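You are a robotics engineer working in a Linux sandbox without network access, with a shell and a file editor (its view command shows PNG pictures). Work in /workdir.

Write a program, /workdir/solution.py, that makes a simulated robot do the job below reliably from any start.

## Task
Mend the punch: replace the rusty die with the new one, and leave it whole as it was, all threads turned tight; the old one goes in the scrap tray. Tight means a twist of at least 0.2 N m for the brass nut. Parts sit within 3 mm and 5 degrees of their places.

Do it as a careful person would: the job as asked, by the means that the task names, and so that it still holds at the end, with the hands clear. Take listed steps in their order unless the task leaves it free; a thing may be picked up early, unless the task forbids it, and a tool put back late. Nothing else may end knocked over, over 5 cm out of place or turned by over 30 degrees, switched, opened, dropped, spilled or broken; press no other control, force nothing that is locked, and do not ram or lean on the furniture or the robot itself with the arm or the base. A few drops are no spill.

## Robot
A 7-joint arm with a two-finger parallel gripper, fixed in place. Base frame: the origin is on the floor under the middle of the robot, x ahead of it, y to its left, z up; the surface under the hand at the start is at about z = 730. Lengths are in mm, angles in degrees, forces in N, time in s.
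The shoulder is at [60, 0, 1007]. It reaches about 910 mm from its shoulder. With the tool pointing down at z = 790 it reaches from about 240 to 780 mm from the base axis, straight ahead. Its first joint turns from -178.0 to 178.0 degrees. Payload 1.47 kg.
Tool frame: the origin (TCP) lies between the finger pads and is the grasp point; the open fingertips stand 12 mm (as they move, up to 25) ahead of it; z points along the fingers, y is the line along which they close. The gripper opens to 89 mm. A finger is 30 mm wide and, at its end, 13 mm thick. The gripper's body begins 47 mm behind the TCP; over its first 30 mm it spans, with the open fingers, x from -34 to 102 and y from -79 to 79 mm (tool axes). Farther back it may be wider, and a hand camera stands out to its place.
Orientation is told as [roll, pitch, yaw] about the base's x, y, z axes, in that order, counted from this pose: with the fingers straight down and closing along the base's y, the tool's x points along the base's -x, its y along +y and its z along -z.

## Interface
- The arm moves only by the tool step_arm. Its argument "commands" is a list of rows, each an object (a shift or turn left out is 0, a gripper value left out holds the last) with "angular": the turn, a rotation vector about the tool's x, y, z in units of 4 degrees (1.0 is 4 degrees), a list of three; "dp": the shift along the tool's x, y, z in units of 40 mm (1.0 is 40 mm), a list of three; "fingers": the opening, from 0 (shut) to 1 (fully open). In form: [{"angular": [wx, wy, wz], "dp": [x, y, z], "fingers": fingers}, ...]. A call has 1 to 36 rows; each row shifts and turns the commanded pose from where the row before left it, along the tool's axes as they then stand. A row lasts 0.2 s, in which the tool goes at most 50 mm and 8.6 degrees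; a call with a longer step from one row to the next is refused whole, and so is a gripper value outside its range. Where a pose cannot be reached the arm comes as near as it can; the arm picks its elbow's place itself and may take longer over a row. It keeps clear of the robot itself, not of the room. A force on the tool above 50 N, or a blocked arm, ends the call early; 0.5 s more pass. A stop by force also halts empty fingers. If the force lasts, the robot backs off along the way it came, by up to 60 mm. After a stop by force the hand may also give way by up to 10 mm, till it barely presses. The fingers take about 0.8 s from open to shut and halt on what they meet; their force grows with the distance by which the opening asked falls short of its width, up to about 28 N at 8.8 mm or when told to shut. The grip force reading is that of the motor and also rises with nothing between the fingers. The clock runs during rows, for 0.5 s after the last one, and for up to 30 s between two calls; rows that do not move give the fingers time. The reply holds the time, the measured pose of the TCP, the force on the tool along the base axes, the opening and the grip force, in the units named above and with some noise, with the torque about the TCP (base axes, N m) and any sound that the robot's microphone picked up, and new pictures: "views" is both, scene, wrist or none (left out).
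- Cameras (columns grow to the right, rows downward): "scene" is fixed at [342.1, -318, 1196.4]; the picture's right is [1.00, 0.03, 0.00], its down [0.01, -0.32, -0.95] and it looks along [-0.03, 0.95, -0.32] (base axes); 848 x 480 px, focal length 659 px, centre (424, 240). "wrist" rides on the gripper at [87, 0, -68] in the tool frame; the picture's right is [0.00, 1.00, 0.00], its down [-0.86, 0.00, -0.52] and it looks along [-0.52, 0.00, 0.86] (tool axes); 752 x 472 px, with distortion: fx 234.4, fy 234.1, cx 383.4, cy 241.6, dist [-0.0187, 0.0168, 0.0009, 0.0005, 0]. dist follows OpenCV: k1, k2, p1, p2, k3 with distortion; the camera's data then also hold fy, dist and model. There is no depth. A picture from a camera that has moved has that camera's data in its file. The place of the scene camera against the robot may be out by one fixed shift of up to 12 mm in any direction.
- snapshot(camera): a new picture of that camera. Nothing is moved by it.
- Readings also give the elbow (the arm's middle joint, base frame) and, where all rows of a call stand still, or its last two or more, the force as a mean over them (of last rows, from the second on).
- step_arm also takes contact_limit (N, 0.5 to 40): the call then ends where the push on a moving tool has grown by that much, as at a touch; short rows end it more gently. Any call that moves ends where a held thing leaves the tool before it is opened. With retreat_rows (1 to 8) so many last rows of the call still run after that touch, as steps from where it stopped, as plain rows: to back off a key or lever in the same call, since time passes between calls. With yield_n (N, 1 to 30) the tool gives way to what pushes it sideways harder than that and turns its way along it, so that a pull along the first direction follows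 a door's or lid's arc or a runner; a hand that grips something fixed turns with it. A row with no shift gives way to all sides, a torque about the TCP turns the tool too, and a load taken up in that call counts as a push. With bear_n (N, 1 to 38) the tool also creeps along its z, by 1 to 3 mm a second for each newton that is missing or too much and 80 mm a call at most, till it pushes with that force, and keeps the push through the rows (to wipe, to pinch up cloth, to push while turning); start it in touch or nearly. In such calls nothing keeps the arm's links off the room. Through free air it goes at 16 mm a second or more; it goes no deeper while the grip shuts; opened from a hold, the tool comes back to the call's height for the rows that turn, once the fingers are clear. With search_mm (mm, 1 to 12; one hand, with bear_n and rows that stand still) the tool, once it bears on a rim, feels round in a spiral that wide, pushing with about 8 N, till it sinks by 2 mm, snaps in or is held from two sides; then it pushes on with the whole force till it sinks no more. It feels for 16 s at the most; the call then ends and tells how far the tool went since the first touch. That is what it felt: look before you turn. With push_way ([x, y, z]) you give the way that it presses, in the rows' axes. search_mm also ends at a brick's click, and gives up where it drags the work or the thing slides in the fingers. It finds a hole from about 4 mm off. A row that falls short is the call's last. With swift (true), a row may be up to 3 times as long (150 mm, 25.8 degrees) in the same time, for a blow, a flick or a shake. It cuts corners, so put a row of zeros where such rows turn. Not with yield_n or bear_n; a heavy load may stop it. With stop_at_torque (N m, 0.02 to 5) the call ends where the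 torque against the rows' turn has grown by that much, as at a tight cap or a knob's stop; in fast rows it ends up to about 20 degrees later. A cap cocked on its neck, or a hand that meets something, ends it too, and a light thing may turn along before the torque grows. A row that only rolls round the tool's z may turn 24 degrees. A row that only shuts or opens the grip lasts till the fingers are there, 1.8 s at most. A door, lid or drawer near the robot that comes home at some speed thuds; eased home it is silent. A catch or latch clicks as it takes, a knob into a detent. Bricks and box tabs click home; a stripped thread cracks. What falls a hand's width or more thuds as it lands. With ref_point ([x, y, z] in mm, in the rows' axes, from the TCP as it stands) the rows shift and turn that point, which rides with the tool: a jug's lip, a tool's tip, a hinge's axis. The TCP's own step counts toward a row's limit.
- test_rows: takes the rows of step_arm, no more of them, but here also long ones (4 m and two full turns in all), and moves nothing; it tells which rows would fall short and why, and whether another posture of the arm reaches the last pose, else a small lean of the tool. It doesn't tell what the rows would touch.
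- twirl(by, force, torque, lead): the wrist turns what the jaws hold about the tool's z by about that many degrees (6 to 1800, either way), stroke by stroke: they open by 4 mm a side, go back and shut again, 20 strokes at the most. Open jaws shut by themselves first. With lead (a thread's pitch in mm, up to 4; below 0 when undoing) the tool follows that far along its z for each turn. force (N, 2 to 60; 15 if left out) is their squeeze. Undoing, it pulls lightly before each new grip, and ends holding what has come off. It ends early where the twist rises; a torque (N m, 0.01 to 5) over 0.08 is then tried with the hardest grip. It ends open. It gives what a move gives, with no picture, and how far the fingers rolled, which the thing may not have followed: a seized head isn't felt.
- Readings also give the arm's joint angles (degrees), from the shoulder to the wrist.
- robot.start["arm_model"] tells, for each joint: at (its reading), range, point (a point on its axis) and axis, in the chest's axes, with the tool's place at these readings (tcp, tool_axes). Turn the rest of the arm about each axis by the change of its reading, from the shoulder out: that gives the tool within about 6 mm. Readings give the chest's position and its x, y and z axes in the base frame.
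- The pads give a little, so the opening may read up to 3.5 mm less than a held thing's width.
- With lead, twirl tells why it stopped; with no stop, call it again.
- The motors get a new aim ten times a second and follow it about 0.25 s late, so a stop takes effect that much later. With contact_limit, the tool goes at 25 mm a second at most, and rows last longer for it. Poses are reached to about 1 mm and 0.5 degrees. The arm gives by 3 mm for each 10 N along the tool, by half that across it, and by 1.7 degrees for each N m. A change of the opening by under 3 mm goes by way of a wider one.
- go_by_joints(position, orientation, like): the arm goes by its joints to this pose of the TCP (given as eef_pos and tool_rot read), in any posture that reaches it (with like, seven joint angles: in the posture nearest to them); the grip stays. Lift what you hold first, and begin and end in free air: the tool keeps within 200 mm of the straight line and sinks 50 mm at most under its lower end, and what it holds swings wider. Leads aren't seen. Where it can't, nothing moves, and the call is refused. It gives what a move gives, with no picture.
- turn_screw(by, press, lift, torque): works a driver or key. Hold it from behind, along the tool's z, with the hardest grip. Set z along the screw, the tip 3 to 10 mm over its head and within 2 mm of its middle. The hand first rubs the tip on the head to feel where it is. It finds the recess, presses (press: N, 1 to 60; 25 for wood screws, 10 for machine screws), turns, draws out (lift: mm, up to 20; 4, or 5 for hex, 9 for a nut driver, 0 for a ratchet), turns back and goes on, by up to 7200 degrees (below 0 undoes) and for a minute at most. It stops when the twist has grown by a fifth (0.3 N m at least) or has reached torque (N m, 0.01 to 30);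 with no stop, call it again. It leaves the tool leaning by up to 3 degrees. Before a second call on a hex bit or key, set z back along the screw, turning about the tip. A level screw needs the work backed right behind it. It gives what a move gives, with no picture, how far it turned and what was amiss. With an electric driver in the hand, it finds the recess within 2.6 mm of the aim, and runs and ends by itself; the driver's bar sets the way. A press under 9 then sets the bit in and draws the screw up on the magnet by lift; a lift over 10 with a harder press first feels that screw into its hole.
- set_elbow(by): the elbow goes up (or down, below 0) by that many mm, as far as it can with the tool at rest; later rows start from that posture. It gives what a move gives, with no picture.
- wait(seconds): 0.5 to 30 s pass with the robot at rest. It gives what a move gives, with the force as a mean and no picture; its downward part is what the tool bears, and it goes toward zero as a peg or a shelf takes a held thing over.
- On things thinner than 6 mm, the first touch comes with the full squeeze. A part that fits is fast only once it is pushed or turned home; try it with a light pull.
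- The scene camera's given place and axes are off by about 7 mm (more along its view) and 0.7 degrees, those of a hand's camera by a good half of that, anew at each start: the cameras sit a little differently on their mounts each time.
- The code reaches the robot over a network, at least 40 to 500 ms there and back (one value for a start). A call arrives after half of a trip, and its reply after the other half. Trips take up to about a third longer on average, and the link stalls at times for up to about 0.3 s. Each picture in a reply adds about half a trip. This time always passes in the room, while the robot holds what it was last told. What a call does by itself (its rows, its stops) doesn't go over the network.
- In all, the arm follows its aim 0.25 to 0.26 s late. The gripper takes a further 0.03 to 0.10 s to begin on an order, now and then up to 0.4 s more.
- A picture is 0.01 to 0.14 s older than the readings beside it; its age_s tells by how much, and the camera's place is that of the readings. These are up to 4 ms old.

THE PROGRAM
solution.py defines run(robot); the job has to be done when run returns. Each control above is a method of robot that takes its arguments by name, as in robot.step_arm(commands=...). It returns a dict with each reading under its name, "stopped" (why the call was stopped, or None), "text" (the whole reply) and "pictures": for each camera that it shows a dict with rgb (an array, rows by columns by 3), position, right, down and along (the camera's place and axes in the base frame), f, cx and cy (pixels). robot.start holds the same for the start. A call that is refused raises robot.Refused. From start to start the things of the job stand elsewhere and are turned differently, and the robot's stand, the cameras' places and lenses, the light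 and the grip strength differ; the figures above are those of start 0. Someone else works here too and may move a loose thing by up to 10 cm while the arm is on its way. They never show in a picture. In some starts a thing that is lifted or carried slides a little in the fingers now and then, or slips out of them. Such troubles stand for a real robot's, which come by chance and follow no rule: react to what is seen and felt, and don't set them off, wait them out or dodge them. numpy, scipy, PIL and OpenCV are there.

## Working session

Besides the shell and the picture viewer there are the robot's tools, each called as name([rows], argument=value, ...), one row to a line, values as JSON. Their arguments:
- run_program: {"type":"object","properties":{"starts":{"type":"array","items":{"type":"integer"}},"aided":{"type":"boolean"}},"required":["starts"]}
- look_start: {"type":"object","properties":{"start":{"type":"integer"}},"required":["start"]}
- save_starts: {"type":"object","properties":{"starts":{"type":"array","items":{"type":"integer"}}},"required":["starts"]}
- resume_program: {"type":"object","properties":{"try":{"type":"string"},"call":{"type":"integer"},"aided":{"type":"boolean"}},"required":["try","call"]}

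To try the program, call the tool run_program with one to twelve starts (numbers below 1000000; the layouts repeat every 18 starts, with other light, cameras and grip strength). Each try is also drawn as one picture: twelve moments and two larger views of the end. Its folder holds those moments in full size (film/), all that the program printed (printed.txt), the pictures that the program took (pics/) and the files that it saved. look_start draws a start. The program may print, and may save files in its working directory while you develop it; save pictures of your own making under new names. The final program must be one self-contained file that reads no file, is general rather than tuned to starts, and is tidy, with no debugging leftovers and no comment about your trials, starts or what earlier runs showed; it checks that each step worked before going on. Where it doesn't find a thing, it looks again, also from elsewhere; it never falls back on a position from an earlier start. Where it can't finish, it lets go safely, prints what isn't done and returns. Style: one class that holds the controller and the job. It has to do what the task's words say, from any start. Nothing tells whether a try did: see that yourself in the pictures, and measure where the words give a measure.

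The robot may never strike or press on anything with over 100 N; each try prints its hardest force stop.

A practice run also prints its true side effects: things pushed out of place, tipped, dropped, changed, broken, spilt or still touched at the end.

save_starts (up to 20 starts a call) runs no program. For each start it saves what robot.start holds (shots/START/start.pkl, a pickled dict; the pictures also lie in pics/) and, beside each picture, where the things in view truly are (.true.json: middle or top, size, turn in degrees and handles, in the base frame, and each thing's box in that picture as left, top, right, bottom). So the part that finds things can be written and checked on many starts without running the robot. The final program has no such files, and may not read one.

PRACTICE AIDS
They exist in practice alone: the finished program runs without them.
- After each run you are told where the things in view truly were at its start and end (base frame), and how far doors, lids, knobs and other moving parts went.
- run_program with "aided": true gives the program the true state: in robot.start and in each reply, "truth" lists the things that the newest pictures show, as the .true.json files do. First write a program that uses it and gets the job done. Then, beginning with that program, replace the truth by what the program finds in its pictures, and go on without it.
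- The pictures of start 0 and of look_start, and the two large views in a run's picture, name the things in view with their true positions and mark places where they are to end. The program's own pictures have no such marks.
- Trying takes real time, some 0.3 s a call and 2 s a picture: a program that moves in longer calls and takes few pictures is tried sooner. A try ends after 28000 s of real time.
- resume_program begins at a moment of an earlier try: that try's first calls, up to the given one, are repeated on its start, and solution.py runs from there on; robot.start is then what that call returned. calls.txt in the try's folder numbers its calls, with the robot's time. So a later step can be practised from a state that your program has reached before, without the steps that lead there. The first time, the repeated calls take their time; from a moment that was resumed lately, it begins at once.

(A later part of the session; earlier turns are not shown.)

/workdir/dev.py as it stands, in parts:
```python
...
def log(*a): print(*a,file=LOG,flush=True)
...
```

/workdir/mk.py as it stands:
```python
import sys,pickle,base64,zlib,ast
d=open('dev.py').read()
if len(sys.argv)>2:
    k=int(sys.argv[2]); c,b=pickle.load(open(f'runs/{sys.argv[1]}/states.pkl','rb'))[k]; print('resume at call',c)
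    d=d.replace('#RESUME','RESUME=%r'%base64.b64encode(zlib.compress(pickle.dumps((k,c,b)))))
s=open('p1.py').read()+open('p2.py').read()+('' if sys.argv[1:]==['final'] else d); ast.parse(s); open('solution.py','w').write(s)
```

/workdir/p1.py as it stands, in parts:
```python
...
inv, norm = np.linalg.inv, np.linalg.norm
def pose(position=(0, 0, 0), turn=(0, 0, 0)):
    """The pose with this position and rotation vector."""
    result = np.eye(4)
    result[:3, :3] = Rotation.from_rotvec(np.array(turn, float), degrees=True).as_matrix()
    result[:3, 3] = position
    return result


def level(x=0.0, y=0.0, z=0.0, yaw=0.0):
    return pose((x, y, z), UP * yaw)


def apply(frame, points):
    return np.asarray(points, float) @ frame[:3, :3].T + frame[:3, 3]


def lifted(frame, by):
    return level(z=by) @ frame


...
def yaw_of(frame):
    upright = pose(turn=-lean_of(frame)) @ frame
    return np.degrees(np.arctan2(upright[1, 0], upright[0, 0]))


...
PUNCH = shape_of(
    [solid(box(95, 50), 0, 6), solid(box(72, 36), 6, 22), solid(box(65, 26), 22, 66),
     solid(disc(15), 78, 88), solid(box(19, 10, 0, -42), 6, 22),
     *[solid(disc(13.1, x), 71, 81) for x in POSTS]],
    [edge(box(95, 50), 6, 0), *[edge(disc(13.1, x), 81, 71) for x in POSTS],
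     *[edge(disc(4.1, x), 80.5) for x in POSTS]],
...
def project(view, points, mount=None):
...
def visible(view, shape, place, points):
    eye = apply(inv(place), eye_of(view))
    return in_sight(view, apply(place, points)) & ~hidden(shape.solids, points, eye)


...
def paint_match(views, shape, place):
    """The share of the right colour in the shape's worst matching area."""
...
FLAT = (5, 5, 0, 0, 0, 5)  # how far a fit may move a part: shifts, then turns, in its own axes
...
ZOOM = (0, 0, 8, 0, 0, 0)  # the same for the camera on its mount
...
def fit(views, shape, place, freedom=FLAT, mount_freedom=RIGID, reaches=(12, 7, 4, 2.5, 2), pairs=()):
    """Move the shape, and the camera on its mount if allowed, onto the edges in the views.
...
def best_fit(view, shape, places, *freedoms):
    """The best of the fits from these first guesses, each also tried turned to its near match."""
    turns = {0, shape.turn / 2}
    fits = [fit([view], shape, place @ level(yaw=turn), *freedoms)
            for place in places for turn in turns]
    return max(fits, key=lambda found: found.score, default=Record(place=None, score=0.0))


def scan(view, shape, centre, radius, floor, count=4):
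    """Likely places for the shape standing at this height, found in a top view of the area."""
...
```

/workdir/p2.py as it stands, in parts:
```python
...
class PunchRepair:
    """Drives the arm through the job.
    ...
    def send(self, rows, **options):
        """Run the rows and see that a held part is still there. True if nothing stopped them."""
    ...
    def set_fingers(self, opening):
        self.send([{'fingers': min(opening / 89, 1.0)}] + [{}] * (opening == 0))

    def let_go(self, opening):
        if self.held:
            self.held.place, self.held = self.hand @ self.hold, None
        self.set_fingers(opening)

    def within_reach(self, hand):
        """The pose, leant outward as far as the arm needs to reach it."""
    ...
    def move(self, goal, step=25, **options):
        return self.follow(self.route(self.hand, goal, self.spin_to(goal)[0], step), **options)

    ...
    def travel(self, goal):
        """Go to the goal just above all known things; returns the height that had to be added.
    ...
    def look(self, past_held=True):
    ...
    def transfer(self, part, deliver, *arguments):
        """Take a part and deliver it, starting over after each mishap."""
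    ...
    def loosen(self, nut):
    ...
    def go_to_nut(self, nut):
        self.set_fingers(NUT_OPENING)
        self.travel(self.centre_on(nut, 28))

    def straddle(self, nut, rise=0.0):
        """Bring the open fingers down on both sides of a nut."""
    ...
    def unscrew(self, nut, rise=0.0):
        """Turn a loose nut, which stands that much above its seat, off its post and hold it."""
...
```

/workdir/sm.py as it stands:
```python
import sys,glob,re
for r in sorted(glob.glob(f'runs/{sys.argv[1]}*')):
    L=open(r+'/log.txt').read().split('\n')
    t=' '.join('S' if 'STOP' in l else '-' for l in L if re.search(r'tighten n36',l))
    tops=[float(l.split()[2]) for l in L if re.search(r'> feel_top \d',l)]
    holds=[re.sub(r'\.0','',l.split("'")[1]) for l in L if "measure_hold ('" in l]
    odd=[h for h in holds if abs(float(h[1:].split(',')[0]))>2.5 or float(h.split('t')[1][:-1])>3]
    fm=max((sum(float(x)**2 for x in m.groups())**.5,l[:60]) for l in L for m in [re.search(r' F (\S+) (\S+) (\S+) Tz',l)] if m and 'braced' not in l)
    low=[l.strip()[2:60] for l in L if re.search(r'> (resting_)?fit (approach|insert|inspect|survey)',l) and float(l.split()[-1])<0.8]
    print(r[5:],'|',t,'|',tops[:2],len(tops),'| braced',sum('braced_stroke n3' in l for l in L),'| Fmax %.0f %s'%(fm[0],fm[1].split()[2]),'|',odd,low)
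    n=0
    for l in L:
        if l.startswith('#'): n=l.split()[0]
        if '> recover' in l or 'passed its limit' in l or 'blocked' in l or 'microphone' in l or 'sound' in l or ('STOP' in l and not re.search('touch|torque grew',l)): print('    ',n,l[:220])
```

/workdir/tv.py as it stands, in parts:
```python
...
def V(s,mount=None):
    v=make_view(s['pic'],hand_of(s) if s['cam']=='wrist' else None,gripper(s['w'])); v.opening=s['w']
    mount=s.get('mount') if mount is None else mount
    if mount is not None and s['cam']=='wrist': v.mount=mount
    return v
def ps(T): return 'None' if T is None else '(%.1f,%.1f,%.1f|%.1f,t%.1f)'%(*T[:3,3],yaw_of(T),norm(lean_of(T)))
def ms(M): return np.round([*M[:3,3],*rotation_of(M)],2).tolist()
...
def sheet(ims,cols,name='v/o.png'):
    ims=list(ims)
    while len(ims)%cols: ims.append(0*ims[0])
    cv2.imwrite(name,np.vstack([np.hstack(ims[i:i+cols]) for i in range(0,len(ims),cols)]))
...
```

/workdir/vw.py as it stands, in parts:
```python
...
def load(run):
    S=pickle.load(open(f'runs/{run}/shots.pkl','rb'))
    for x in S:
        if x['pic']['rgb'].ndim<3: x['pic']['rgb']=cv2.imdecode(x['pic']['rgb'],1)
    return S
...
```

run_program(starts=[101,102,103,104,105,106,107,111,112,117,118,119], aided=true)

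```text
start 101: the program ran to its end; ended at 944 s after 552 calls; force stops 0; side effects: none; picture: runs/028_start101/film.png
truly, at the start (base frame, mm): die middle [401.0, 348.0, 739.0], turned 166.0 degrees; stripper pad middle [304.0, 502.0, 777.0], turned -45.0 degrees; punch head middle [304.0, 502.0, 795.0], turned -45.0 degrees; brass nut middle [269.0, 537.0, 803.0], turned -45.0 degrees; brass nut middle [339.0, 467.0, 803.0], turned -45.0 degrees; rusty die middle [304.0, 502.0, 761.0], turned -45.0 degrees; scrap tray top [205.0, 757.0, 734.0], turned -45.0 degrees
truly, at the end (base frame, mm): die middle [304.0, 502.0, 761.0], turned -45.0 degrees; stripper pad middle [303.0, 502.0, 777.0], turned -45.0 degrees; punch head middle [304.0, 502.0, 795.0], turned -45.0 degrees; brass nut middle [269.0, 537.0, 803.0], turned -140.0 degrees; brass nut middle [339.0, 467.0, 803.0], turned -133.0 degrees; rusty die middle [207.0, 760.0, 743.0], turned 44.0 degrees; scrap tray top [205.0, 757.0, 734.0], turned -45.0 degrees; scrap tray middle [205.0, 757.0, 745.0], turned -45.0 degrees; leaflet middle [554.0, 746.0, 863.0], turned -52.0 degrees
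The punch has its new die, and the rusty one is in the scrap tray.

start 102: the program ran to its end; ended at 962 s after 530 calls; force stops 0; side effects: none; picture: runs/028_start102/film.png
truly, at the start (base frame, mm): die middle [286.0, 609.0, 739.0], turned 112.0 degrees; stripper pad middle [198.0, 467.0, 777.0], turned -45.0 degrees; punch head middle [198.0, 467.0, 795.0], turned -45.0 degrees; brass nut middle [163.0, 502.0, 803.0], turned -45.0 degrees; brass nut middle [233.0, 431.0, 803.0], turned -45.0 degrees; rusty die middle [198.0, 467.0, 761.0], turned -45.0 degrees; scrap tray top [99.0, 721.0, 734.0], turned -45.0 degrees
truly, at the end (base frame, mm): die middle [198.0, 466.0, 761.0], turned -45.0 degrees; stripper pad middle [197.0, 467.0, 777.0], turned -45.0 degrees; punch head middle [197.0, 467.0, 795.0], turned -45.0 degrees; brass nut middle [163.0, 502.0, 803.0], turned 49.0 degrees; brass nut middle [233.0, 431.0, 803.0], turned -150.0 degrees; rusty die middle [99.0, 724.0, 743.0], turned -135.0 degrees; scrap tray top [99.0, 721.0, 734.0], turned -45.0 degrees; scrap tray middle [99.0, 721.0, 745.0], turned -45.0 degrees; leaflet middle [420.0, 738.0, 863.0], turned -36.0 degrees
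The punch has its new die, and the rusty one is in the scrap tray.

start 103: the program ran to its end; ended at 1091 s after 531 calls; force stops 0; side effects: none; picture: runs/028_start103/film.png
truly, at the start (base frame, mm): die middle [350.0, 172.0, 739.0], turned 73.0 degrees; stripper pad middle [269.0, 396.0, 777.0], turned -45.0 degrees; punch head middle [269.0, 396.0, 795.0], turned -45.0 degrees; brass nut middle [233.0, 431.0, 803.0], turned -45.0 degrees; brass nut middle [304.0, 361.0, 803.0], turned -45.0 degrees; rusty die middle [269.0, 396.0, 761.0], turned -45.0 degrees; scrap tray top [170.0, 651.0, 734.0], turned -45.0 degrees
truly, at the end (base frame, mm): die middle [269.0, 395.0, 761.0], turned -45.0 degrees; stripper pad middle [268.0, 396.0, 777.0], turned -45.0 degrees; punch head middle [269.0, 396.0, 795.0], turned -45.0 degrees; brass nut middle [233.0, 431.0, 804.0], turned 34.0 degrees; brass nut middle [167.0, 419.0, 743.0], turned 82.0 degrees; rusty die middle [172.0, 651.0, 743.0], turned 45.0 degrees; scrap tray top [170.0, 651.0, 734.0], turned -45.0 degrees; scrap tray middle [170.0, 651.0, 745.0], turned -45.0 degrees; leaflet middle [448.0, 719.0, 863.0], turned -52.0 degrees
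Trying again: the head slipped out of the fingers.
Trying again: the nut slipped out of the fingers.
Stopped: the nut cannot be located. Not done: fitting the second nut, tightening the nuts, the last check.

start 104: the program ran to its end; ended at 972 s after 583 calls; force stops 0; side effects: none; picture: runs/028_start104/film.png
truly, at the start (base frame, mm): die middle [497.0, 460.0, 739.0], turned -28.0 degrees; stripper pad middle [304.0, 502.0, 777.0], turned -45.0 degrees; punch head middle [304.0, 502.0, 795.0], turned -45.0 degrees; brass nut middle [269.0, 537.0, 803.0], turned -45.0 degrees; brass nut middle [339.0, 467.0, 803.0], turned -45.0 degrees; rusty die middle [304.0, 502.0, 761.0], turned -45.0 degrees; scrap tray top [205.0, 757.0, 734.0], turned -45.0 degrees
truly, at the end (base frame, mm): die middle [304.0, 502.0, 761.0], turned -45.0 degrees; stripper pad middle [304.0, 502.0, 777.0], turned -45.0 degrees; punch head middle [304.0, 502.0, 795.0], turned -45.0 degrees; brass nut middle [269.0, 537.0, 803.0], turned -142.0 degrees; brass nut middle [339.0, 467.0, 803.0], turned -161.0 degrees; rusty die middle [205.0, 763.0, 743.0], turned -135.0 degrees; scrap tray top [205.0, 757.0, 734.0], turned -45.0 degrees; scrap tray middle [205.0, 757.0, 745.0], turned -45.0 degrees; leaflet middle [544.0, 705.0, 863.0], turned -52.0 degrees
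The punch has its new die, and the rusty one is in the scrap tray.

start 105: the program ran to its end; ended at 991 s after 556 calls; force stops 0; side effects: none; picture: runs/028_start105/film.png
truly, at the start (base frame, mm): die middle [382.0, 280.0, 739.0], turned -155.0 degrees; stripper pad middle [233.0, 502.0, 777.0], turned -45.0 degrees; punch head middle [233.0, 502.0, 795.0], turned -45.0 degrees; brass nut middle [198.0, 537.0, 803.0], turned -45.0 degrees; brass nut middle [269.0, 467.0, 803.0], turned -45.0 degrees; rusty die middle [233.0, 502.0, 761.0], turned -45.0 degrees; scrap tray top [134.0, 757.0, 734.0], turned -45.0 degrees; scrap tray middle [134.0, 757.0, 745.0], turned -45.0 degrees
truly, at the end (base frame, mm): die middle [233.0, 501.0, 761.0], turned -45.0 degrees; stripper pad middle [233.0, 502.0, 777.0], turned -45.0 degrees; punch head middle [233.0, 502.0, 795.0], turned -45.0 degrees; brass nut middle [198.0, 537.0, 803.0], turned 27.0 degrees; brass nut middle [269.0, 467.0, 803.0], turned -175.0 degrees; rusty die middle [132.0, 756.0, 743.0], turned -136.0 degrees; scrap tray top [134.0, 757.0, 734.0], turned -45.0 degrees; scrap tray middle [134.0, 757.0, 745.0], turned -45.0 degrees; leaflet middle [542.0, 706.0, 863.0], turned -40.0 degrees
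The punch has its new die, and the rusty one is in the scrap tray.

start 106: the program ran to its end; ended at 1113 s after 558 calls; force stops 0; side effects: none; picture: runs/028_start106/film.png
truly, at the start (base frame, mm): die middle [488.0, -33.0, 739.0], turned 80.0 degrees; stripper pad middle [420.0, 190.0, 777.0], turned -90.0 degrees; punch head middle [420.0, 190.0, 795.0], turned -90.0 degrees; brass nut middle [420.0, 240.0, 803.0], turned -90.0 degrees; brass nut middle [420.0, 140.0, 803.0], turned -90.0 degrees; rusty die middle [420.0, 190.0, 761.0], turned -90.0 degrees; scrap tray top [530.0, 440.0, 734.0], turned -90.0 degrees; leaflet middle [651.0, 90.0, 863.0], turned -85.0 degrees
truly, at the end (base frame, mm): die middle [420.0, 190.0, 761.0], turned -89.0 degrees; stripper pad middle [420.0, 190.0, 777.0], turned -90.0 degrees; punch head middle [420.0, 190.0, 795.0], turned -90.0 degrees; brass nut middle [420.0, 240.0, 803.0], turned 98.0 degrees; brass nut middle [420.0, 140.0, 803.0], turned 160.0 degrees; rusty die middle [530.0, 441.0, 743.0], turned 180.0 degrees; scrap tray top [530.0, 440.0, 734.0], turned -90.0 degrees; leaflet middle [651.0, 90.0, 863.0], turned -85.0 degrees; scrap tray middle [530.0, 440.0, 745.0], turned -90.0 degrees
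The punch has its new die, and the rusty one is in the scrap tray.

start 107: the program ran to its end; ended at 925 s after 548 calls; force stops 0; side effects: none; picture: runs/028_start107/film.png
truly, at the start (base frame, mm): die middle [594.0, 463.0, 739.0], turned -118.0 degrees; stripper pad middle [269.0, 537.0, 777.0], turned -45.0 degrees; punch head middle [269.0, 537.0, 795.0], turned -45.0 degrees; brass nut middle [233.0, 573.0, 803.0], turned -45.0 degrees; brass nut middle [304.0, 502.0, 803.0], turned -45.0 degrees; rusty die middle [269.0, 537.0, 761.0], turned -45.0 degrees; scrap tray top [170.0, 792.0, 734.0], turned -45.0 degrees
truly, at the end (base frame, mm): die middle [269.0, 537.0, 761.0], turned -45.0 degrees; stripper pad middle [269.0, 537.0, 777.0], turned -45.0 degrees; punch head middle [269.0, 537.0, 795.0], turned -45.0 degrees; brass nut middle [233.0, 573.0, 803.0], turned -20.0 degrees; brass nut middle [304.0, 502.0, 803.0], turned -146.0 degrees; rusty die middle [171.0, 800.0, 743.0], turned -134.0 degrees; scrap tray top [170.0, 792.0, 734.0], turned -45.0 degrees; scrap tray middle [170.0, 792.0, 745.0], turned -45.0 degrees; leaflet middle [461.0, 815.0, 863.0], turned -30.0 degrees
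The punch has its new die, and the rusty one is in the scrap tray.

start 111: the program ran to its end; ended at 32 s after 14 calls; force stops 0; side effects: none; picture: runs/028_start111/film.png
truly, at the start (base frame, mm): die middle [529.0, 530.0, 739.0], turned -103.0 degrees; stripper pad middle [339.0, 537.0, 777.0], turned -45.0 degrees; punch head middle [339.0, 537.0, 795.0], turned -45.0 degrees; brass nut middle [304.0, 573.0, 803.0], turned -45.0 degrees; brass nut middle [375.0, 502.0, 803.0], turned -45.0 degrees; rusty die middle [339.0, 537.0, 761.0], turned -45.0 degrees; scrap tray top [240.0, 792.0, 734.0], turned -45.0 degrees
truly, at the end (base frame, mm): die middle [529.0, 530.0, 739.0], turned -103.0 degrees; stripper pad middle [339.0, 537.0, 777.0], turned -45.0 degrees; punch head middle [339.0, 537.0, 795.0], turned -45.0 degrees; brass nut middle [304.0, 573.0, 803.0], turned -45.0 degrees; brass nut middle [375.0, 502.0, 803.0], turned -45.0 degrees; rusty die middle [339.0, 537.0, 761.0], turned -45.0 degrees; scrap tray top [240.0, 792.0, 734.0], turned -45.0 degrees; scrap tray middle [240.0, 792.0, 745.0], turned -45.0 degrees; leaflet middle [496.0, 851.0, 863.0], turned -58.0 degrees
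Stopped: the views of the punch do not agree. Not done: finding the parts, taking off the first nut, taking off the second nut, taking off the head, taking off the pad, scrapping the rusty die, fitting the new die, fitting the pad, fitting the head, fitting the first nut, fitting the second nut, tightening the nuts, the last check.

start 112: the program ran to its end; ended at 1187 s after 595 calls; force stops 0; side effects: none; picture: runs/028_start112/film.png
truly, at the start (base frame, mm): die middle [282.0, 573.0, 739.0], turned 150.0 degrees; stripper pad middle [127.0, 537.0, 777.0], turned -45.0 degrees; punch head middle [127.0, 537.0, 795.0], turned -45.0 degrees; brass nut middle [92.0, 573.0, 803.0], turned -45.0 degrees; brass nut middle [163.0, 502.0, 803.0], turned -45.0 degrees; rusty die middle [127.0, 537.0, 761.0], turned -45.0 degrees
truly, at the end (base frame, mm): die middle [126.0, 537.0, 761.0], turned -45.0 degrees; stripper pad middle [127.0, 538.0, 777.0], turned -45.0 degrees; punch head middle [127.0, 537.0, 795.0], turned -45.0 degrees; brass nut middle [92.0, 573.0, 803.0], turned -138.0 degrees; brass nut middle [163.0, 502.0, 803.0], turned -18.0 degrees; rusty die middle [29.0, 795.0, 743.0], turned -45.0 degrees; scrap tray top [28.0, 792.0, 734.0], turned -45.0 degrees; scrap tray middle [28.0, 792.0, 745.0], turned -45.0 degrees; leaflet middle [296.0, 896.0, 863.0], turned -44.0 degrees
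Trying again: the new die slipped out of the fingers.
Trying again: the new die needs a better grip.
The punch has its new die, and the rusty one is in the scrap tray.

start 117: the program ran to its end; ended at 1026 s after 576 calls; force stops 0; side effects: none; picture: runs/028_start117/film.png
truly, at the start (base frame, mm): die middle [528.0, 102.0, 739.0], turned -151.0 degrees; stripper pad middle [420.0, 290.0, 777.0], turned -90.0 degrees; punch head middle [420.0, 290.0, 795.0], turned -90.0 degrees; brass nut middle [420.0, 340.0, 803.0], turned -90.0 degrees; brass nut middle [420.0, 240.0, 803.0], turned -90.0 degrees; rusty die middle [420.0, 290.0, 761.0], turned -90.0 degrees; scrap tray top [558.0, 238.0, 734.0], turned -174.0 degrees; scrap tray middle [558.0, 238.0, 745.0], turned -174.0 degrees; leaflet middle [775.0, 332.0, 863.0], turned -86.0 degrees
truly, at the end (base frame, mm): die middle [420.0, 290.0, 761.0], turned -90.0 degrees; stripper pad middle [420.0, 289.0, 777.0], turned -90.0 degrees; punch head middle [420.0, 290.0, 795.0], turned -90.0 degrees; brass nut middle [420.0, 340.0, 803.0], turned 26.0 degrees; brass nut middle [420.0, 240.0, 803.0], turned -43.0 degrees; rusty die middle [559.0, 239.0, 743.0], turned -84.0 degrees; scrap tray top [558.0, 238.0, 734.0], turned -174.0 degrees; scrap tray middle [558.0, 238.0, 745.0], turned -174.0 degrees; leaflet middle [775.0, 332.0, 863.0], turned -86.0 degrees
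Trying again: the pad slipped out of the fingers.
The punch has its new die, and the rusty one is in the scrap tray.

start 118: the program ran to its end; ended at 1055 s after 581 calls; force stops 0; side effects: none; picture: runs/028_start118/film.png
truly, at the start (base frame, mm): die middle [524.0, 95.0, 739.0], turned 126.0 degrees; stripper pad middle [420.0, 240.0, 777.0], turned -90.0 degrees; punch head middle [420.0, 240.0, 795.0], turned -90.0 degrees; brass nut middle [420.0, 290.0, 803.0], turned -90.0 degrees; brass nut middle [420.0, 190.0, 803.0], turned -90.0 degrees; rusty die middle [420.0, 240.0, 761.0], turned -90.0 degrees; scrap tray top [530.0, 490.0, 734.0], turned -90.0 degrees; scrap tray middle [530.0, 490.0, 745.0], turned -90.0 degrees
truly, at the end (base frame, mm): die middle [420.0, 240.0, 761.0], turned -90.0 degrees; stripper pad middle [420.0, 239.0, 777.0], turned -90.0 degrees; punch head middle [419.0, 240.0, 795.0], turned -90.0 degrees; brass nut middle [420.0, 290.0, 803.0], turned 98.0 degrees; brass nut middle [420.0, 190.0, 803.0], turned 128.0 degrees; rusty die middle [530.0, 490.0, 743.0], turned 0.0 degrees; scrap tray top [530.0, 490.0, 734.0], turned -90.0 degrees; scrap tray middle [530.0, 490.0, 745.0], turned -90.0 degrees; leaflet middle [739.0, 271.0, 863.0], turned -86.0 degrees
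Trying again: the pad slipped out of the fingers.
The punch has its new die, and the rusty one is in the scrap tray.

start 119: the program ran to its end; ended at 1107 s after 600 calls; force stops 0; side effects: none; picture: runs/028_start119/film.png
truly, at the start (base frame, mm): die middle [401.0, 348.0, 739.0], turned 166.0 degrees; stripper pad middle [304.0, 502.0, 777.0], turned -45.0 degrees; punch head middle [304.0, 502.0, 795.0], turned -45.0 degrees; brass nut middle [269.0, 537.0, 803.0], turned -45.0 degrees; brass nut middle [339.0, 467.0, 803.0], turned -45.0 degrees; rusty die middle [304.0, 502.0, 761.0], turned -45.0 degrees
truly, at the end (base frame, mm): die middle [305.0, 502.0, 761.0], turned -45.0 degrees; stripper pad middle [304.0, 502.0, 777.0], turned -45.0 degrees; punch head middle [304.0, 501.0, 795.0], turned -45.0 degrees; brass nut middle [269.0, 537.0, 803.0], turned -54.0 degrees; brass nut middle [339.0, 467.0, 803.0], turned -153.0 degrees; rusty die middle [203.0, 758.0, 743.0], turned 46.0 degrees; scrap tray top [205.0, 757.0, 734.0], turned -45.0 degrees; scrap tray middle [205.0, 757.0, 745.0], turned -45.0 degrees; leaflet middle [554.0, 746.0, 863.0], turned -52.0 degrees
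Trying again: the nut slipped out of the fingers.
Trying again: the rusty die slipped out of the fingers.
Trying again: the head slipped out of the fingers.
The punch has its new die, and the rusty one is in the scrap tray.
```

```bash
cd /workdir; python sm.py 028
```

```text
028_start101 | S - S S S | [105.9, 106.2] 9 | braced 1 | Fmax 6 take_off.unscrew | [] ['resting_fit approach (-0.4,-0.2,22.0|-0.1,t0.0) 0.74', 'resting_fit approach (-150.2,-30.4,0.0|-0.3,t0.0) 0.0']
     #277 #277 494.2 insert.push_home n3 (-0.4,0.1,65.8|-179.9,t0.5) F -0.4 -0.63 1.57 Tz -0.02 w 50.2 q7 99 STOP row 3: it sank and bears again, or is held from two sides
028_start102 | - S S S S | [106.0, 105.9] 8 | braced 1 | Fmax 6 take_off.unscrew | [] []
028_start103 |  | [106.2, 106.0] 6 | braced 2 | Fmax 6 take_off.unscrew | [] ['resting_fit approach (102.8,2.2,87.0|-0.0,t1.0) 0.0', 'resting_fit approach (-56.3,-40.4,96.7|-30.2,t0.1) 0.0', 'resting_fit approach (-87.7,-54.5,0.0|45.0,t0.0) 0.64', 'resting_fit approach (-86.0,-52.4,-0.6|44.9,t6.1) 0.68', 'resting_fit approach (-86.7,-52.2,1.5|44.5,t17.7) 0.68', 'resting_fit approach (-86.8,-52.2,1.3|44.5,t17.7) 0.64', 'resting_fit approach (-89.1,-56.3,4.8|45.0,t6.7) 0.6', 'resting_fit approach (-85.2,-51.4,-0.6|45.2,t8.2) 0.62', 'resting_fit approach (-86.4,-51.7,1.3|44.5,t19.8) 0.66']
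     #326 #326 573.8 enter.hover.travel n17 (101.3,-0.5,122.5|179.9,t0.5) F 0.0 0.0 0.1 Tz -0.03 w 0.0 q7 96 STOP row 10: the held thing left the tool
     #328   > recover the head slipped out of the fingers
     #461 #461 797.5 screw_on.travel n17 (-54.7,-42.2,123.6|-30.2,t0.2) F 1.0 0.0 -1.0 Tz 0.01 w 0.0 q7 -2 STOP row 10: the held thing left the tool
     #463   > recover the nut slipped out of the fingers
028_start104 | S S S S | [106.1, 106.0] 10 | braced 3 | Fmax 7 take_off.unscrew | [] []
028_start105 | - S - S S S | [106.3, 106.3] 10 | braced 1 | Fmax 5 tighten_nuts.tighten | [] []
     #256 #256 472.4 insert.push_home n3 (0.7,-0.5,50.0|-0.1,t0.6) F -0.48 -1.03 3.69 Tz -0.02 w 50.1 q7 -58 STOP row 3: it sank and bears again, or is held from two sides
     #276 #276 507.6 insert.push_home n3 (0.3,0.4,64.4|-0.1,t0.9) F -0.23 -1.1 2.1 Tz -0.02 w 49.7 q7 -56 STOP row 3: it sank and bears again, or is held from two sides
028_start106 | - S S S S | [106.3, 106.1] 11 | braced 1 | Fmax 6 screw_on | [] []
     #255 #255 528.1 insert.push_home n3 (1.3,-0.2,48.2|0.5,t0.6) F 0.11 -1.79 2.13 Tz -0.04 w 49.9 q7 -65 STOP row 3: it sank and bears again, or is held from two sides
028_start107 | - S S S S | [106.2, 106.0] 10 | braced 1 | Fmax 5 take_off.unscrew | [] ['resting_fit approach (170.9,-4.6,0.0|-0.2,t0.0) 0.0']
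028_start111 |  | [] 0 | braced 0 | Fmax 1 prepare.survey | [] ['fit survey (32.0,-0.2,0.0|-7.1,t0.0) 0.0']
028_start112 | - S - S S S | [106.3, 106.2] 9 | braced 2 | Fmax 9 take_off.unscrew | ['(0.4,0.2,-40.6|0.1,t4.5)'] ['resting_fit approach (84.9,135.4,25.6|15.2,t0.6) 0.15']
     #258 #258 535.9 enter.hover.travel n33 (86.1,132.4,52.8|-164.9,t0.3) F -0.9 0.5 1.2 Tz 0.03 w 0.0 q7 110 STOP row 3: the held thing left the tool
     #260   > recover the new die slipped out of the fingers
     #280   > recover the new die needs a better grip
     #297 #297 618.3 insert.push_home n3 (-1.2,-0.5,47.8|-0.1,t0.4) F 1.96 -1.98 2.43 Tz -0.06 w 49.9 q7 -26 STOP row 3: it sank and bears again, or is held from two sides
     #317 #317 659.3 insert.push_home n3 (-1.4,0.4,66.0|-0.3,t0.3) F -0.07 -0.78 1.52 Tz 0.03 w 49.8 q7 -28 STOP row 3: it sank and bears again, or is held from two sides
028_start117 | - S S S S | [106.4, 105.8] 10 | braced 1 | Fmax 7 take_off.unscrew | [] ['resting_fit approach (-86.9,-33.9,92.7|-174.1,t0.5) 0.03']
     #269 #269 503.4 enter.hover.travel n19 (-83.1,-35.5,116.4|-0.2,t0.2) F 2.0 -1.7 0.7 Tz 0.02 w 0.0 q7 -40 STOP row 13: the held thing left the tool
     #271   > recover the pad slipped out of the fingers
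     #307 #307 575.0 insert.push_home n3 (-0.5,0.0,80.3|0.1,t0.4) F 0.02 -1.65 0.42 Tz -0.01 w 43.9 q7 -50 STOP row 3: it sank and bears again, or is held from two sides
028_start118 | - S S S S | [106.0, 106.0] 10 | braced 2 | Fmax 9 take_off.unscrew | [] ['resting_fit approach (-205.9,-80.0,35.9|-1.8,t0.4) 0.09']
     #219 #219 398.0 park.hover.travel n17 (-200.4,-78.5,61.3|-0.1,t0.4) F -0.41 0.49 -0.18 Tz -0.04 w 0.0 q7 -23 STOP row 17: the held thing left the tool
     #221   > recover the pad slipped out of the fingers
     #339 #339 630.6 screw_on.push_home n3 (-49.6,0.9,100.6|101.8,t0.9) F 0.09 -0.92 2.99 Tz -0.02 w 25.4 q7 -115 STOP row 3: it sank and bears again, or is held from two sides
028_start119 | - S S - S S | [106.2, 106.2] 10 | braced 1 | Fmax 6 screw_on | ['(4.1,-0.4,-27.3|-0,t4.1)'] ['resting_fit approach (-57.9,-13.4,97.0|67.0,t13.3) 0.36', 'resting_fit approach (-51.5,1.1,76.4|44.1,t21.2) 0.76', 'resting_fit approach (-42.5,3.7,90.9|164.1,t8.8) 0.21', 'resting_fit approach (331.3,-11.0,0.0|-0.4,t0.0) 0.0', 'resting_fit approach (165.8,6.0,62.6|-1.3,t0.2) 0.0']
     #114 #114 192.0 park.hover.travel n36 (-58.2,-8.3,126.0|67.0,t0.0) F 0.3 -0.2 0.1 Tz 0.03 w 0.3 q7 -120 STOP row 7: the held thing left the tool
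     #116   > recover the nut slipped out of the fingers
     #246 #246 455.9 scrap.approach.travel n28 (-42.1,-0.4,120.4|-14.5,t2.7) F -1.6 1.4 0.0 Tz -0.01 w 0.0 q7 -44 STOP row 8: the held thing left the tool
     #248   > recover the rusty die slipped out of the fingers
     #320 #320 611.1 enter.hover.travel n20 (161.7,2.0,98.2|-179.9,t0.6) F -1.1 1.5 2.7 Tz -0.01 w 0.0 q7 94 STOP row 10: the held thing left the tool
     #322   > recover the head slipped out of the fingers
```

```bash
cd /workdir && cat runs/028_start111/log.txt | cut -c1-200; cat vw.py tv.py; python vw.py 028_start111 0,1,2,3,4,5 0.6 2>&1 | tail -3
```

```text
== step 0 at call 0
#1 5.2 prepare.survey n10 (0.1,-0.9,230.2|89.9,t0.1) F 0.9 0.3 -0.3 Tz -0.01 w 88.8 q7 -157 
#2 6.1 prepare.survey.look n1 (-0.3,-1.4,230.0|89.8,t0.1) F -0.11 -0.08 0.35 Tz -0.02 w 88.8 q7 -157 
  PIC 0 pad(5.5,-0.8,40.0|0.1,t0) head(5.5,-0.8,43.0|0.1,t0) rusty die(5.5,-0.8,22.0|0.1,t0)
#3 9.8 prepare.survey n12 (-70.2,0.9,164.3|0.0,t0.2) F 0.7 -0.4 -0.6 Tz 0.04 w 88.8 q7 -65 
#4 10.8 prepare.survey.look n1 (-70.2,0.9,164.3|0.1,t0.1) F -0.15 0.27 0.02 Tz -0.01 w 88.8 q7 -66 
  PIC 1 nut(-49.3,2.5,66.0|0.0,t0)
#5 13.2 prepare.survey n5 (90.8,-0.1,167.2|0.1,t0.2) F 0.9 0.3 -0.4 Tz 0.01 w 88.8 q7 -82 
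#6 14.1 prepare.survey.look n1 (90.2,0.0,167.1|0.2,t0.1) F -0.15 0.27 0.16 Tz 0.01 w 88.8 q7 -82 
  PIC 2
#7 18.1 prepare.survey n13 (-0.0,-29.1,143.6|-90.3,t0.1) F -0.4 0.5 0.5 Tz 0.0 w 88.8 q7 14 
#8 19.1 prepare.survey.look n1 (-0.6,-29.4,143.5|-90.2,t0.1) F -0.44 -0.32 -0.09 Tz 0.03 w 88.8 q7 14 
  PIC 3
#9 22.7 prepare.survey n12 (70.1,0.6,165.6|-180.0,t0.3) F 0.8 -0.8 0.8 Tz 0.01 w 88.8 q7 91 
#10 23.6 prepare.survey.look n1 (70.6,0.6,165.3|-179.9,t0.2) F 0.23 0.1 -0.26 Tz 0.01 w 88.8 q7 90 
  PIC 4 nut(51.1,2.5,66.0|0.0,t0)
#11 25.9 prepare.survey n5 (-88.6,-1.4,163.9|179.9,t0.4) F 0.4 0.3 -0.8 Tz -0.02 w 88.8 q7 106 
#12 26.9 prepare.survey.look n1 (-89.9,-1.9,163.9|-180.0,t0.3) F 0.26 0.0 0.19 Tz -0.02 w 88.8 q7 106 
  PIC 5
  > fit survey (32.0,-0.2,0.0|-7.1,t0.0) 0.0
#13 29.2 withdraw.let_go.set_fingers n1 (-89.9,-1.9,163.9|-180.0,t0.3) F 0.15 0.0 0.16 Tz 0.01 w 88.8 q7 106 
#14 32.3 withdraw.rise n12 (-89.5,-0.5,225.9|-180.0,t0.4) F -0.3 -0.2 -0.9 Tz 0.01 w 88.8 q7 107 
import sys,pickle,cv2,numpy as np
def load(run):
    S=pickle.load(open(f'runs/{run}/shots.pkl','rb'))
    for x in S:
        if x['pic']['rgb'].ndim<3: x['pic']['rgb']=cv2.imdecode(x['pic']['rgb'],1)
    return S
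if __name__=='__main__':
    S=load(sys.argv[1]); idx=[int(x) for x in sys.argv[2].split(',')]; sc=float(sys.argv[3]) if len(sys.argv)>3 else 1
    box=[int(x) for x in sys.argv[4].split(',')] if len(sys.argv)>4 else None
    cols=int(sys.argv[5]) if len(sys.argv)>5 else 2
    ims=[]
    for i in idx:
        im=S[i]['pic']['rgb'][:,:,::-1]
        if box: im=im[box[1]:box[3],box[0]:box[2]]
        im=cv2.resize(np.ascontiguousarray(im),None,fx=sc,fy=sc,interpolation=cv2.INTER_CUBIC)
        cv2.putText(im,f"{i} {S[i]['tag']}",(5,20),0,0.6,(0,0,255),2); ims.append(im)
    H=max(i.shape[0] for i in ims);W=max(i.shape[1] for i in ims)
    ims=[cv2.copyMakeBorder(i,0,H-i.shape[0],0,W-i.shape[1],0) for i in ims]
    cols=min(cols,len(ims))
    while len(ims)%cols: ims.append(np.zeros_like(ims[0]))
    cv2.imwrite('v/o.png',np.vstack([np.hstack(ims[r:r+cols]) for r in range(0,len(ims),cols)]))
import time,sys,pickle
from p1 import *
from vw import load
def hand_of(s):
    H=pose(s['eef_pos']); H[:3,:3]=Rotation.from_euler('xyz',s['tool_rot'],degrees=True).as_matrix(); return H
def V(s,mount=None):
    v=make_view(s['pic'],hand_of(s) if s['cam']=='wrist' else None,gripper(s['w'])); v.opening=s['w']
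    mount=s.get('mount') if mount is None else mount
    if mount is not None and s['cam']=='wrist': v.mount=mount
    return v
def ps(T): return 'None' if T is None else '(%.1f,%.1f,%.1f|%.1f,t%.1f)'%(*T[:3,3],yaw_of(T),norm(lean_of(T)))
def ms(M): return np.round([*M[:3,3],*rotation_of(M)],2).tolist()
def draw(v,items,half=None,sc=2):
    im=cv2.resize(v.rgb[:,:,::-1].astype(np.uint8),None,fx=sc,fy=sc,interpolation=cv2.INTER_CUBIC)
    for sh,T in items:
        P,_=visible_edges(v,sh,T)
        for q in project(v,apply(T,P)): cv2.circle(im,tuple(np.round(((q+.5)*sc-.5)*16).astype(int).tolist()),12,(255,0,255),-1,cv2.LINE_AA,4)
    if half:
        c=(project(v,apply(items[0][1],[0,0,items[0][0].face]))*sc).astype(int); im=cv2.getRectSubPix(im,(2*half[0],2*half[1]),(float(c[0]),float(c[1])))
    return im
def sheet(ims,cols,name='v/o.png'):
    ims=list(ims)
    while len(ims)%cols: ims.append(0*ims[0])
    cv2.imwrite(name,np.vstack([np.hstack(ims[i:i+cols]) for i in range(0,len(ims),cols)]))
STARTS=(1,2,4,6,7,8,9,12,13,15,16,17)
```

View /workdir/v/o.png

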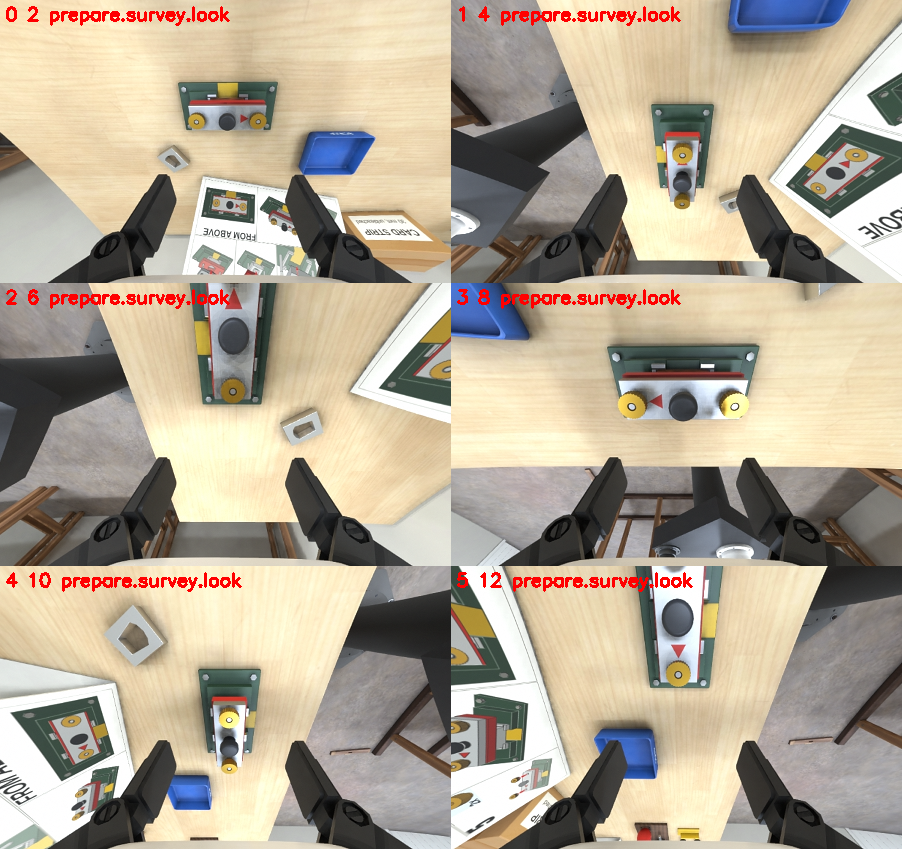

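```bash
cd /workdir && cat > t7.py <<'E'
from tv import *
S=load(sys.argv[1])
for s in S[:6]:
    v=V(s); t=[t for t in s['truth'] if t['name']=='punch head'][0]; P=level(*t['centre'][:2],730,t['yaw'])
    g=scan(v,PUNCH,s['punch'][:3,3],45,730.)
    f=best_fit(v,PUNCH,g,FLAT,ZOOM); f2=fit([v],PUNCH,P,FLAT,ZOOM)
    print([ps(inv(P)@x) for x in g], ps(inv(P)@f.place) if f.score else None, round(f.score,2),'| from truth',ps(inv(P)@f2.place),round(f2.score,2),ms(f2.mount),'paint',round(paint_match([v],PUNCH,f2.place),2))
    for a in PUNCH.paints:
        pts=a.points[visible(v,PUNCH,f2.place,a.points)]
        if len(pts):
            c,r=project(v,apply(f2.place,pts)).round().astype(int).T; L=np.log(v.rgb[r,c]+4); print('     ',a.colours,len(pts),round(v.masks[a.colours[0]][r,c].mean(),2),np.median(v.rgb[r,c],0),np.round(np.median(L[:,0]-L[:,1]),2),np.round(np.median(L[:,1]-L[:,2]),2))
E
python t7.py 028_start111
```

```text
['(-1.3,-3.4,0.0|180.0,t0.0)'] (-0.9,-1.8,0.0|-0.0,t0.0) 0.94 | from truth (-0.9,-1.8,0.0|-0.0,t0.0) 0.94 [0.0, 0.0, 2.28, 0.0, 0.0, 0.0] paint 0.83
      ['green'] 173 0.83 [69. 89. 80.] -0.25 0.1
      ['red'] 24 1.0 [141.  46.  42.] 1.05 0.06
      ['brass'] 143 1.0 [160. 126.  42.] 0.23 1.03
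      ['brass'] 143 1.0 [191. 157.  58.] 0.19 0.97
['(-3.0,0.4,0.0|180.0,t0.0)'] (-0.8,0.7,0.0|179.9,t0.0) 0.9 | from truth (-0.8,0.8,0.0|-0.1,t0.0) 0.76 [0.0, 0.0, 1.37, 0.0, 0.0, 0.0] paint 0.5
      ['green'] 147 0.86 [69. 93. 84.] -0.28 0.1
      ['red'] 8 0.5 [188.5  92.5  66. ] 0.67 0.37
      ['brass'] 143 1.0 [200. 165.  62.] 0.19 0.95
      ['brass'] 143 1.0 [162. 129.  49.] 0.22 0.91
['(-7.3,-42.1,0.0|90.0,t0.0)'] None 0.0 | from truth (-1.3,1.0,0.0|0.0,t0.0) 0.9 [0.0, 0.0, 2.41, 0.0, 0.0, 0.0] paint 0.73
      ['green'] 64 0.73 [73.  87.5 73.5] -0.15 0.11
      ['red'] 24 1.0 [173.   63.5  63. ] 0.99 0.01
      ['brass'] 143 1.0 [139. 106.  33.] 0.26 1.09
['(5.5,4.6,0.0|180.0,t0.0)'] (1.2,0.9,0.0|-0.0,t0.0) 0.23 | from truth (1.1,0.8,0.0|-0.1,t0.0) 0.24 [0.0, 0.0, 3.13, 0.0, 0.0, 0.0] paint 0.22
      ['green'] 76 0.43 [ 90.5 110.5 110. ] -0.2 0.02
      ['red'] 24 1.0 [151.   58.5  59.5] 0.92 0.0
      ['brass'] 143 1.0 [219. 183.  73.] 0.18 0.89
      ['brass'] 143 0.22 [255. 255. 169.] 0.0 0.4
['(3.3,-1.8,0.0|180.0,t0.0)'] (1.5,-0.6,0.0|0.0,t0.0) 0.72 | from truth (1.4,-0.6,0.0|0.0,t0.0) 0.72 [0.0, 0.0, 1.65, 0.0, 0.0, 0.0] paint 0.47
      ['green'] 147 0.82 [75. 99. 90.] -0.26 0.08
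      ['brass'] 143 0.99 [240. 205.  97.] 0.16 0.76
      ['brass'] 143 0.47 [255. 253. 127.] 0.01 0.68
['(5.5,-42.1,0.0|90.0,t0.0)'] None 0.0 | from truth (1.5,-0.7,0.0|-0.1,t0.0) 0.88 [0.0, 0.0, 2.31, 0.0, 0.0, 0.0] paint 0.76
      ['green'] 59 0.76 [ 88. 115. 102.] -0.25 0.06
      ['red'] 24 1.0 [195.5  78.   80. ] 0.9 -0.03
      ['brass'] 143 1.0 [197. 164.  62.] 0.18 0.94
```

```bash
cd /workdir && cat > dr.py <<'E'
import sys,glob,re,pickle
from tv import *
ims=[]
for r in sorted(glob.glob(f'runs/{sys.argv[1]}*')):
    L=open(r+'/log.txt').read().split('\n'); S=None
    for i,l in enumerate(L):
        if 'left the tool' in l or ('slipped out' in l and not any('left the tool' in x for x in L[i-4:i])):
            S=S or load(r[5:]); print(r[5:],l[:100])
            name=[x for x in L[i:i+6] if '> recover' in x][0].split('the ')[1].split(' slipped')[0]
            pics=[int(x.split()[1]) for x in L[i:] if x.startswith('  PIC')][:2]
            for k in pics:
                s=S[k]; key={'new die':'die','pad':'stripper pad','head':'punch head','nut':'brass nut'}.get(name,name)
                ts=[t for t in s['truth'] if t['name']==key]
                print('    ',k,[(np.round(apply(inv(s['punch']),t['centre']),0).tolist(),t.get('tilt'),t['yaw']) for t in ts])
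            im=np.ascontiguousarray(S[pics[0]]['pic']['rgb'][:,:,::-1]); cv2.putText(im,f'{r[14:]} {name} {pics[0]}',(5,25),0,.8,(0,0,255),2); ims.append(cv2.resize(im[:,100:652],None,fx=.7,fy=.7))
sheet(ims,4)
E
python dr.py 028; python - <<'E'
import pickle
S=pickle.load(open('/workdir/runs/028_start103/shots.pkl','rb'))
print([t for t in S[-1]['truth'] if 'nut' in t['name']])
E
```

```text
028_start103 #326 573.8 enter.hover.travel n17 (101.3,-0.5,122.5|179.9,t0.5) F 0.0 0.0 0.1 Tz -0.03 w 0.0 q7 96 S
     23 [([171.0, 1.0, 22.0], 0, -49.0)]
     24 [([171.0, 1.0, 22.0], 0, -49.0)]
028_start103 #461 797.5 screw_on.travel n17 (-54.7,-42.2,123.6|-30.2,t0.2) F 1.0 0.0 -1.0 Tz 0.01 w 0.0 q7 -2 STO
     30 [([-50.0, -0.0, 74.0], 0, 34.0), ([-88.0, -56.0, 13.0], 150, 82.0)]
     31 [([-50.0, -0.0, 74.0], 0, 34.0), ([-88.0, -56.0, 13.0], 150, 82.0)]
028_start112 #258 535.9 enter.hover.travel n33 (86.1,132.4,52.8|-164.9,t0.3) F -0.9 0.5 1.2 Tz 0.03 w 0.0 q7 110 
     18 [([79.0, 153.0, 9.0], 0, 150.0)]
     19 [([79.0, 153.0, 9.0], 0, 150.0)]
028_start117 #269 503.4 enter.hover.travel n19 (-83.1,-35.5,116.4|-0.2,t0.2) F 2.0 -1.7 0.7 Tz 0.02 w 0.0 q7 -40 
     20 [([-144.0, -64.0, 11.0], 10, -100.0)]
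     21 [([-144.0, -64.0, 11.0], 10, -100.0)]
028_start118 #219 398.0 park.hover.travel n17 (-200.4,-78.5,61.3|-0.1,t0.4) F -0.41 0.49 -0.18 Tz -0.04 w 0.0 q7 
     11 [([-160.0, -62.0, 7.0], 0, -92.0)]
     12 [([-160.0, -62.0, 7.0], 0, -92.0)]
028_start119 #114 192.0 park.hover.travel n36 (-58.2,-8.3,126.0|67.0,t0.0) F 0.3 -0.2 0.1 Tz 0.03 w 0.3 q7 -120 S
     6 [([-53.0, 1.0, 83.0], 29, -176.0), ([50.0, 0.0, 73.0], 0, -45.0)]
     7 [([-53.0, 1.0, 83.0], 29, -176.0), ([50.0, 0.0, 73.0], 0, -45.0)]
028_start119 #246 455.9 scrap.approach.travel n28 (-42.1,-0.4,120.4|-14.5,t2.7) F -1.6 1.4 0.0 Tz -0.01 w 0.0 q7 
     16 [([4.0, -22.0, 38.0], 0, -67.0)]
     17 [([4.0, -22.0, 38.0], 0, -67.0)]
028_start119 #320 611.1 enter.hover.travel n20 (161.7,2.0,98.2|-179.9,t0.6) F -1.1 1.5 2.7 Tz -0.01 w 0.0 q7 94 S
     30 [([190.0, 50.0, 22.0], 0, -42.0)]
     31 [([190.0, 50.0, 22.0], 0, -42.0)]
[{'name': 'brass nut', 'centre': [233.0, 431.0, 804.0], 'size': [27.0, 27.0, 15.0], 'yaw': 34.0, 'tilt': 0, 'foot_top_z': [796.0, 811.0]}, {'name': 'brass nut', 'centre': [167.0, 419.0, 743.0], 'size': [27.0, 27.0, 15.0], 'yaw': 82.0, 'tilt': 150, 'foot_top_z': [727.0, 759.0]}]
```

View /workdir/v/o.png

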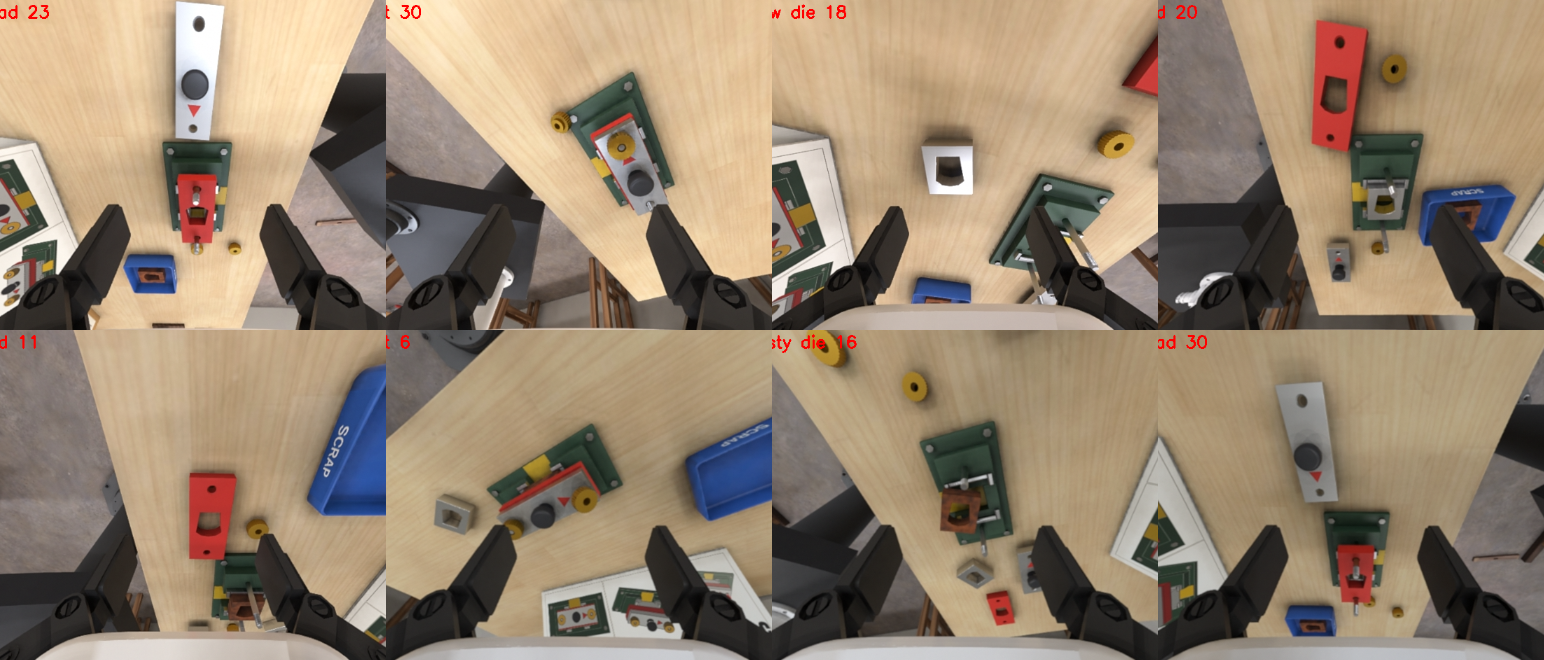

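```bash
cd /workdir && cp p1.py p1_v028.py && cp p2.py p2_v028.py && cat > exp.py <<'E'

RNG=np.random.default_rng(int(time.time()*1000)%2**31)
KEY={'new die':'die','pad':'stripper pad','head':'punch head','nut':'brass nut','rusty die':'rusty die'}
def _drop(self):
    part=self.held; wild=RNG.random()<0.6
    side=RNG.choice([-1,1])
    u,v=(side*RNG.uniform(40,120),RNG.uniform(-25,35)) if part.name!='nut' else (np.sign((inv(self.punch)@part.home)[0,3])*RNG.uniform(55,110),RNG.uniform(-20,30))
    if wild and RNG.random()<0.6: u=side*RNG.uniform(150,220); v=RNG.uniform(0,40)
    self.travel(self.punch@level(u,v,135,yaw_of(self.hand)-yaw_of(self.punch)))
    if wild:
        a=RNG.uniform(0,6.28); t=RNG.uniform(25,45)
        self.move(lifted(self.hand,25)@pose(turn=(t*np.cos(a),t*np.sin(a),0)))
    self.let_go(self.opening+12); self.send([{}]*5); self.set_fingers(89)
    part.place=None
    self.move(self.punch@level(u,v,175,yaw_of(self.hand)-yaw_of(self.punch)))
    n=len(SHOTS)
    for yaw in (0,90,180):
        self.move(self.within_reach(self.punch@level(u,0,170,yaw)),40); self.look()
    ts=[t for s in SHOTS[n:] for t in s['truth'] if t['name']==KEY[part.name]]
    ts=[t for t in ts if not any(o is not part and o.shape is part.shape and o.place is not None and norm(o.place[:2,3]-t['centre'][:2])<8 for o in self.things)]
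    if not ts: print('lost',part.name); return
    t=ts[0]; c=apply(inv(self.punch),t['centre'])
    for yaw in (180,90,0):
        self.move(self.within_reach(self.punch@level(c[0],np.clip(c[1],-90,30),125 if abs(c[0])<150 else 95,yaw))); self.look()
    self.move(self.within_reach(lifted(self.hand,40)))
    for s in SHOTS[n:]: s['drop']=(n,part.name,t,[(o.name,o.place) for o in self.things],self.wood.copy())
    print(part.name,'wild' if wild else 'level',np.round([u,v]),'->',np.round(c),t['tilt'])
    part.place=level(*t['centre'][:2],max(730,t['centre'][2]-9),t['yaw'])
def _take(self,nut):
    self.go_to_nut(nut); self.straddle(nut); self.loosen(nut)
    self.unscrew(nut); _drop(self)
def _steps(self):
    T=lambda n:(lambda:self.transfer(getattr(self,n),lambda:_drop(self)))
    return [('p',self.prepare),('n',lambda:_take(self,self.nuts[0])),('n',lambda:_take(self,self.nuts[1])),('d',T('die')),('h',T('head')),('p',T('pad')),('r',T('rusty'))]
PunchRepair.steps=_steps
E
python mk.py; cat exp.py >> solution.py
```

```text
(no output)
```

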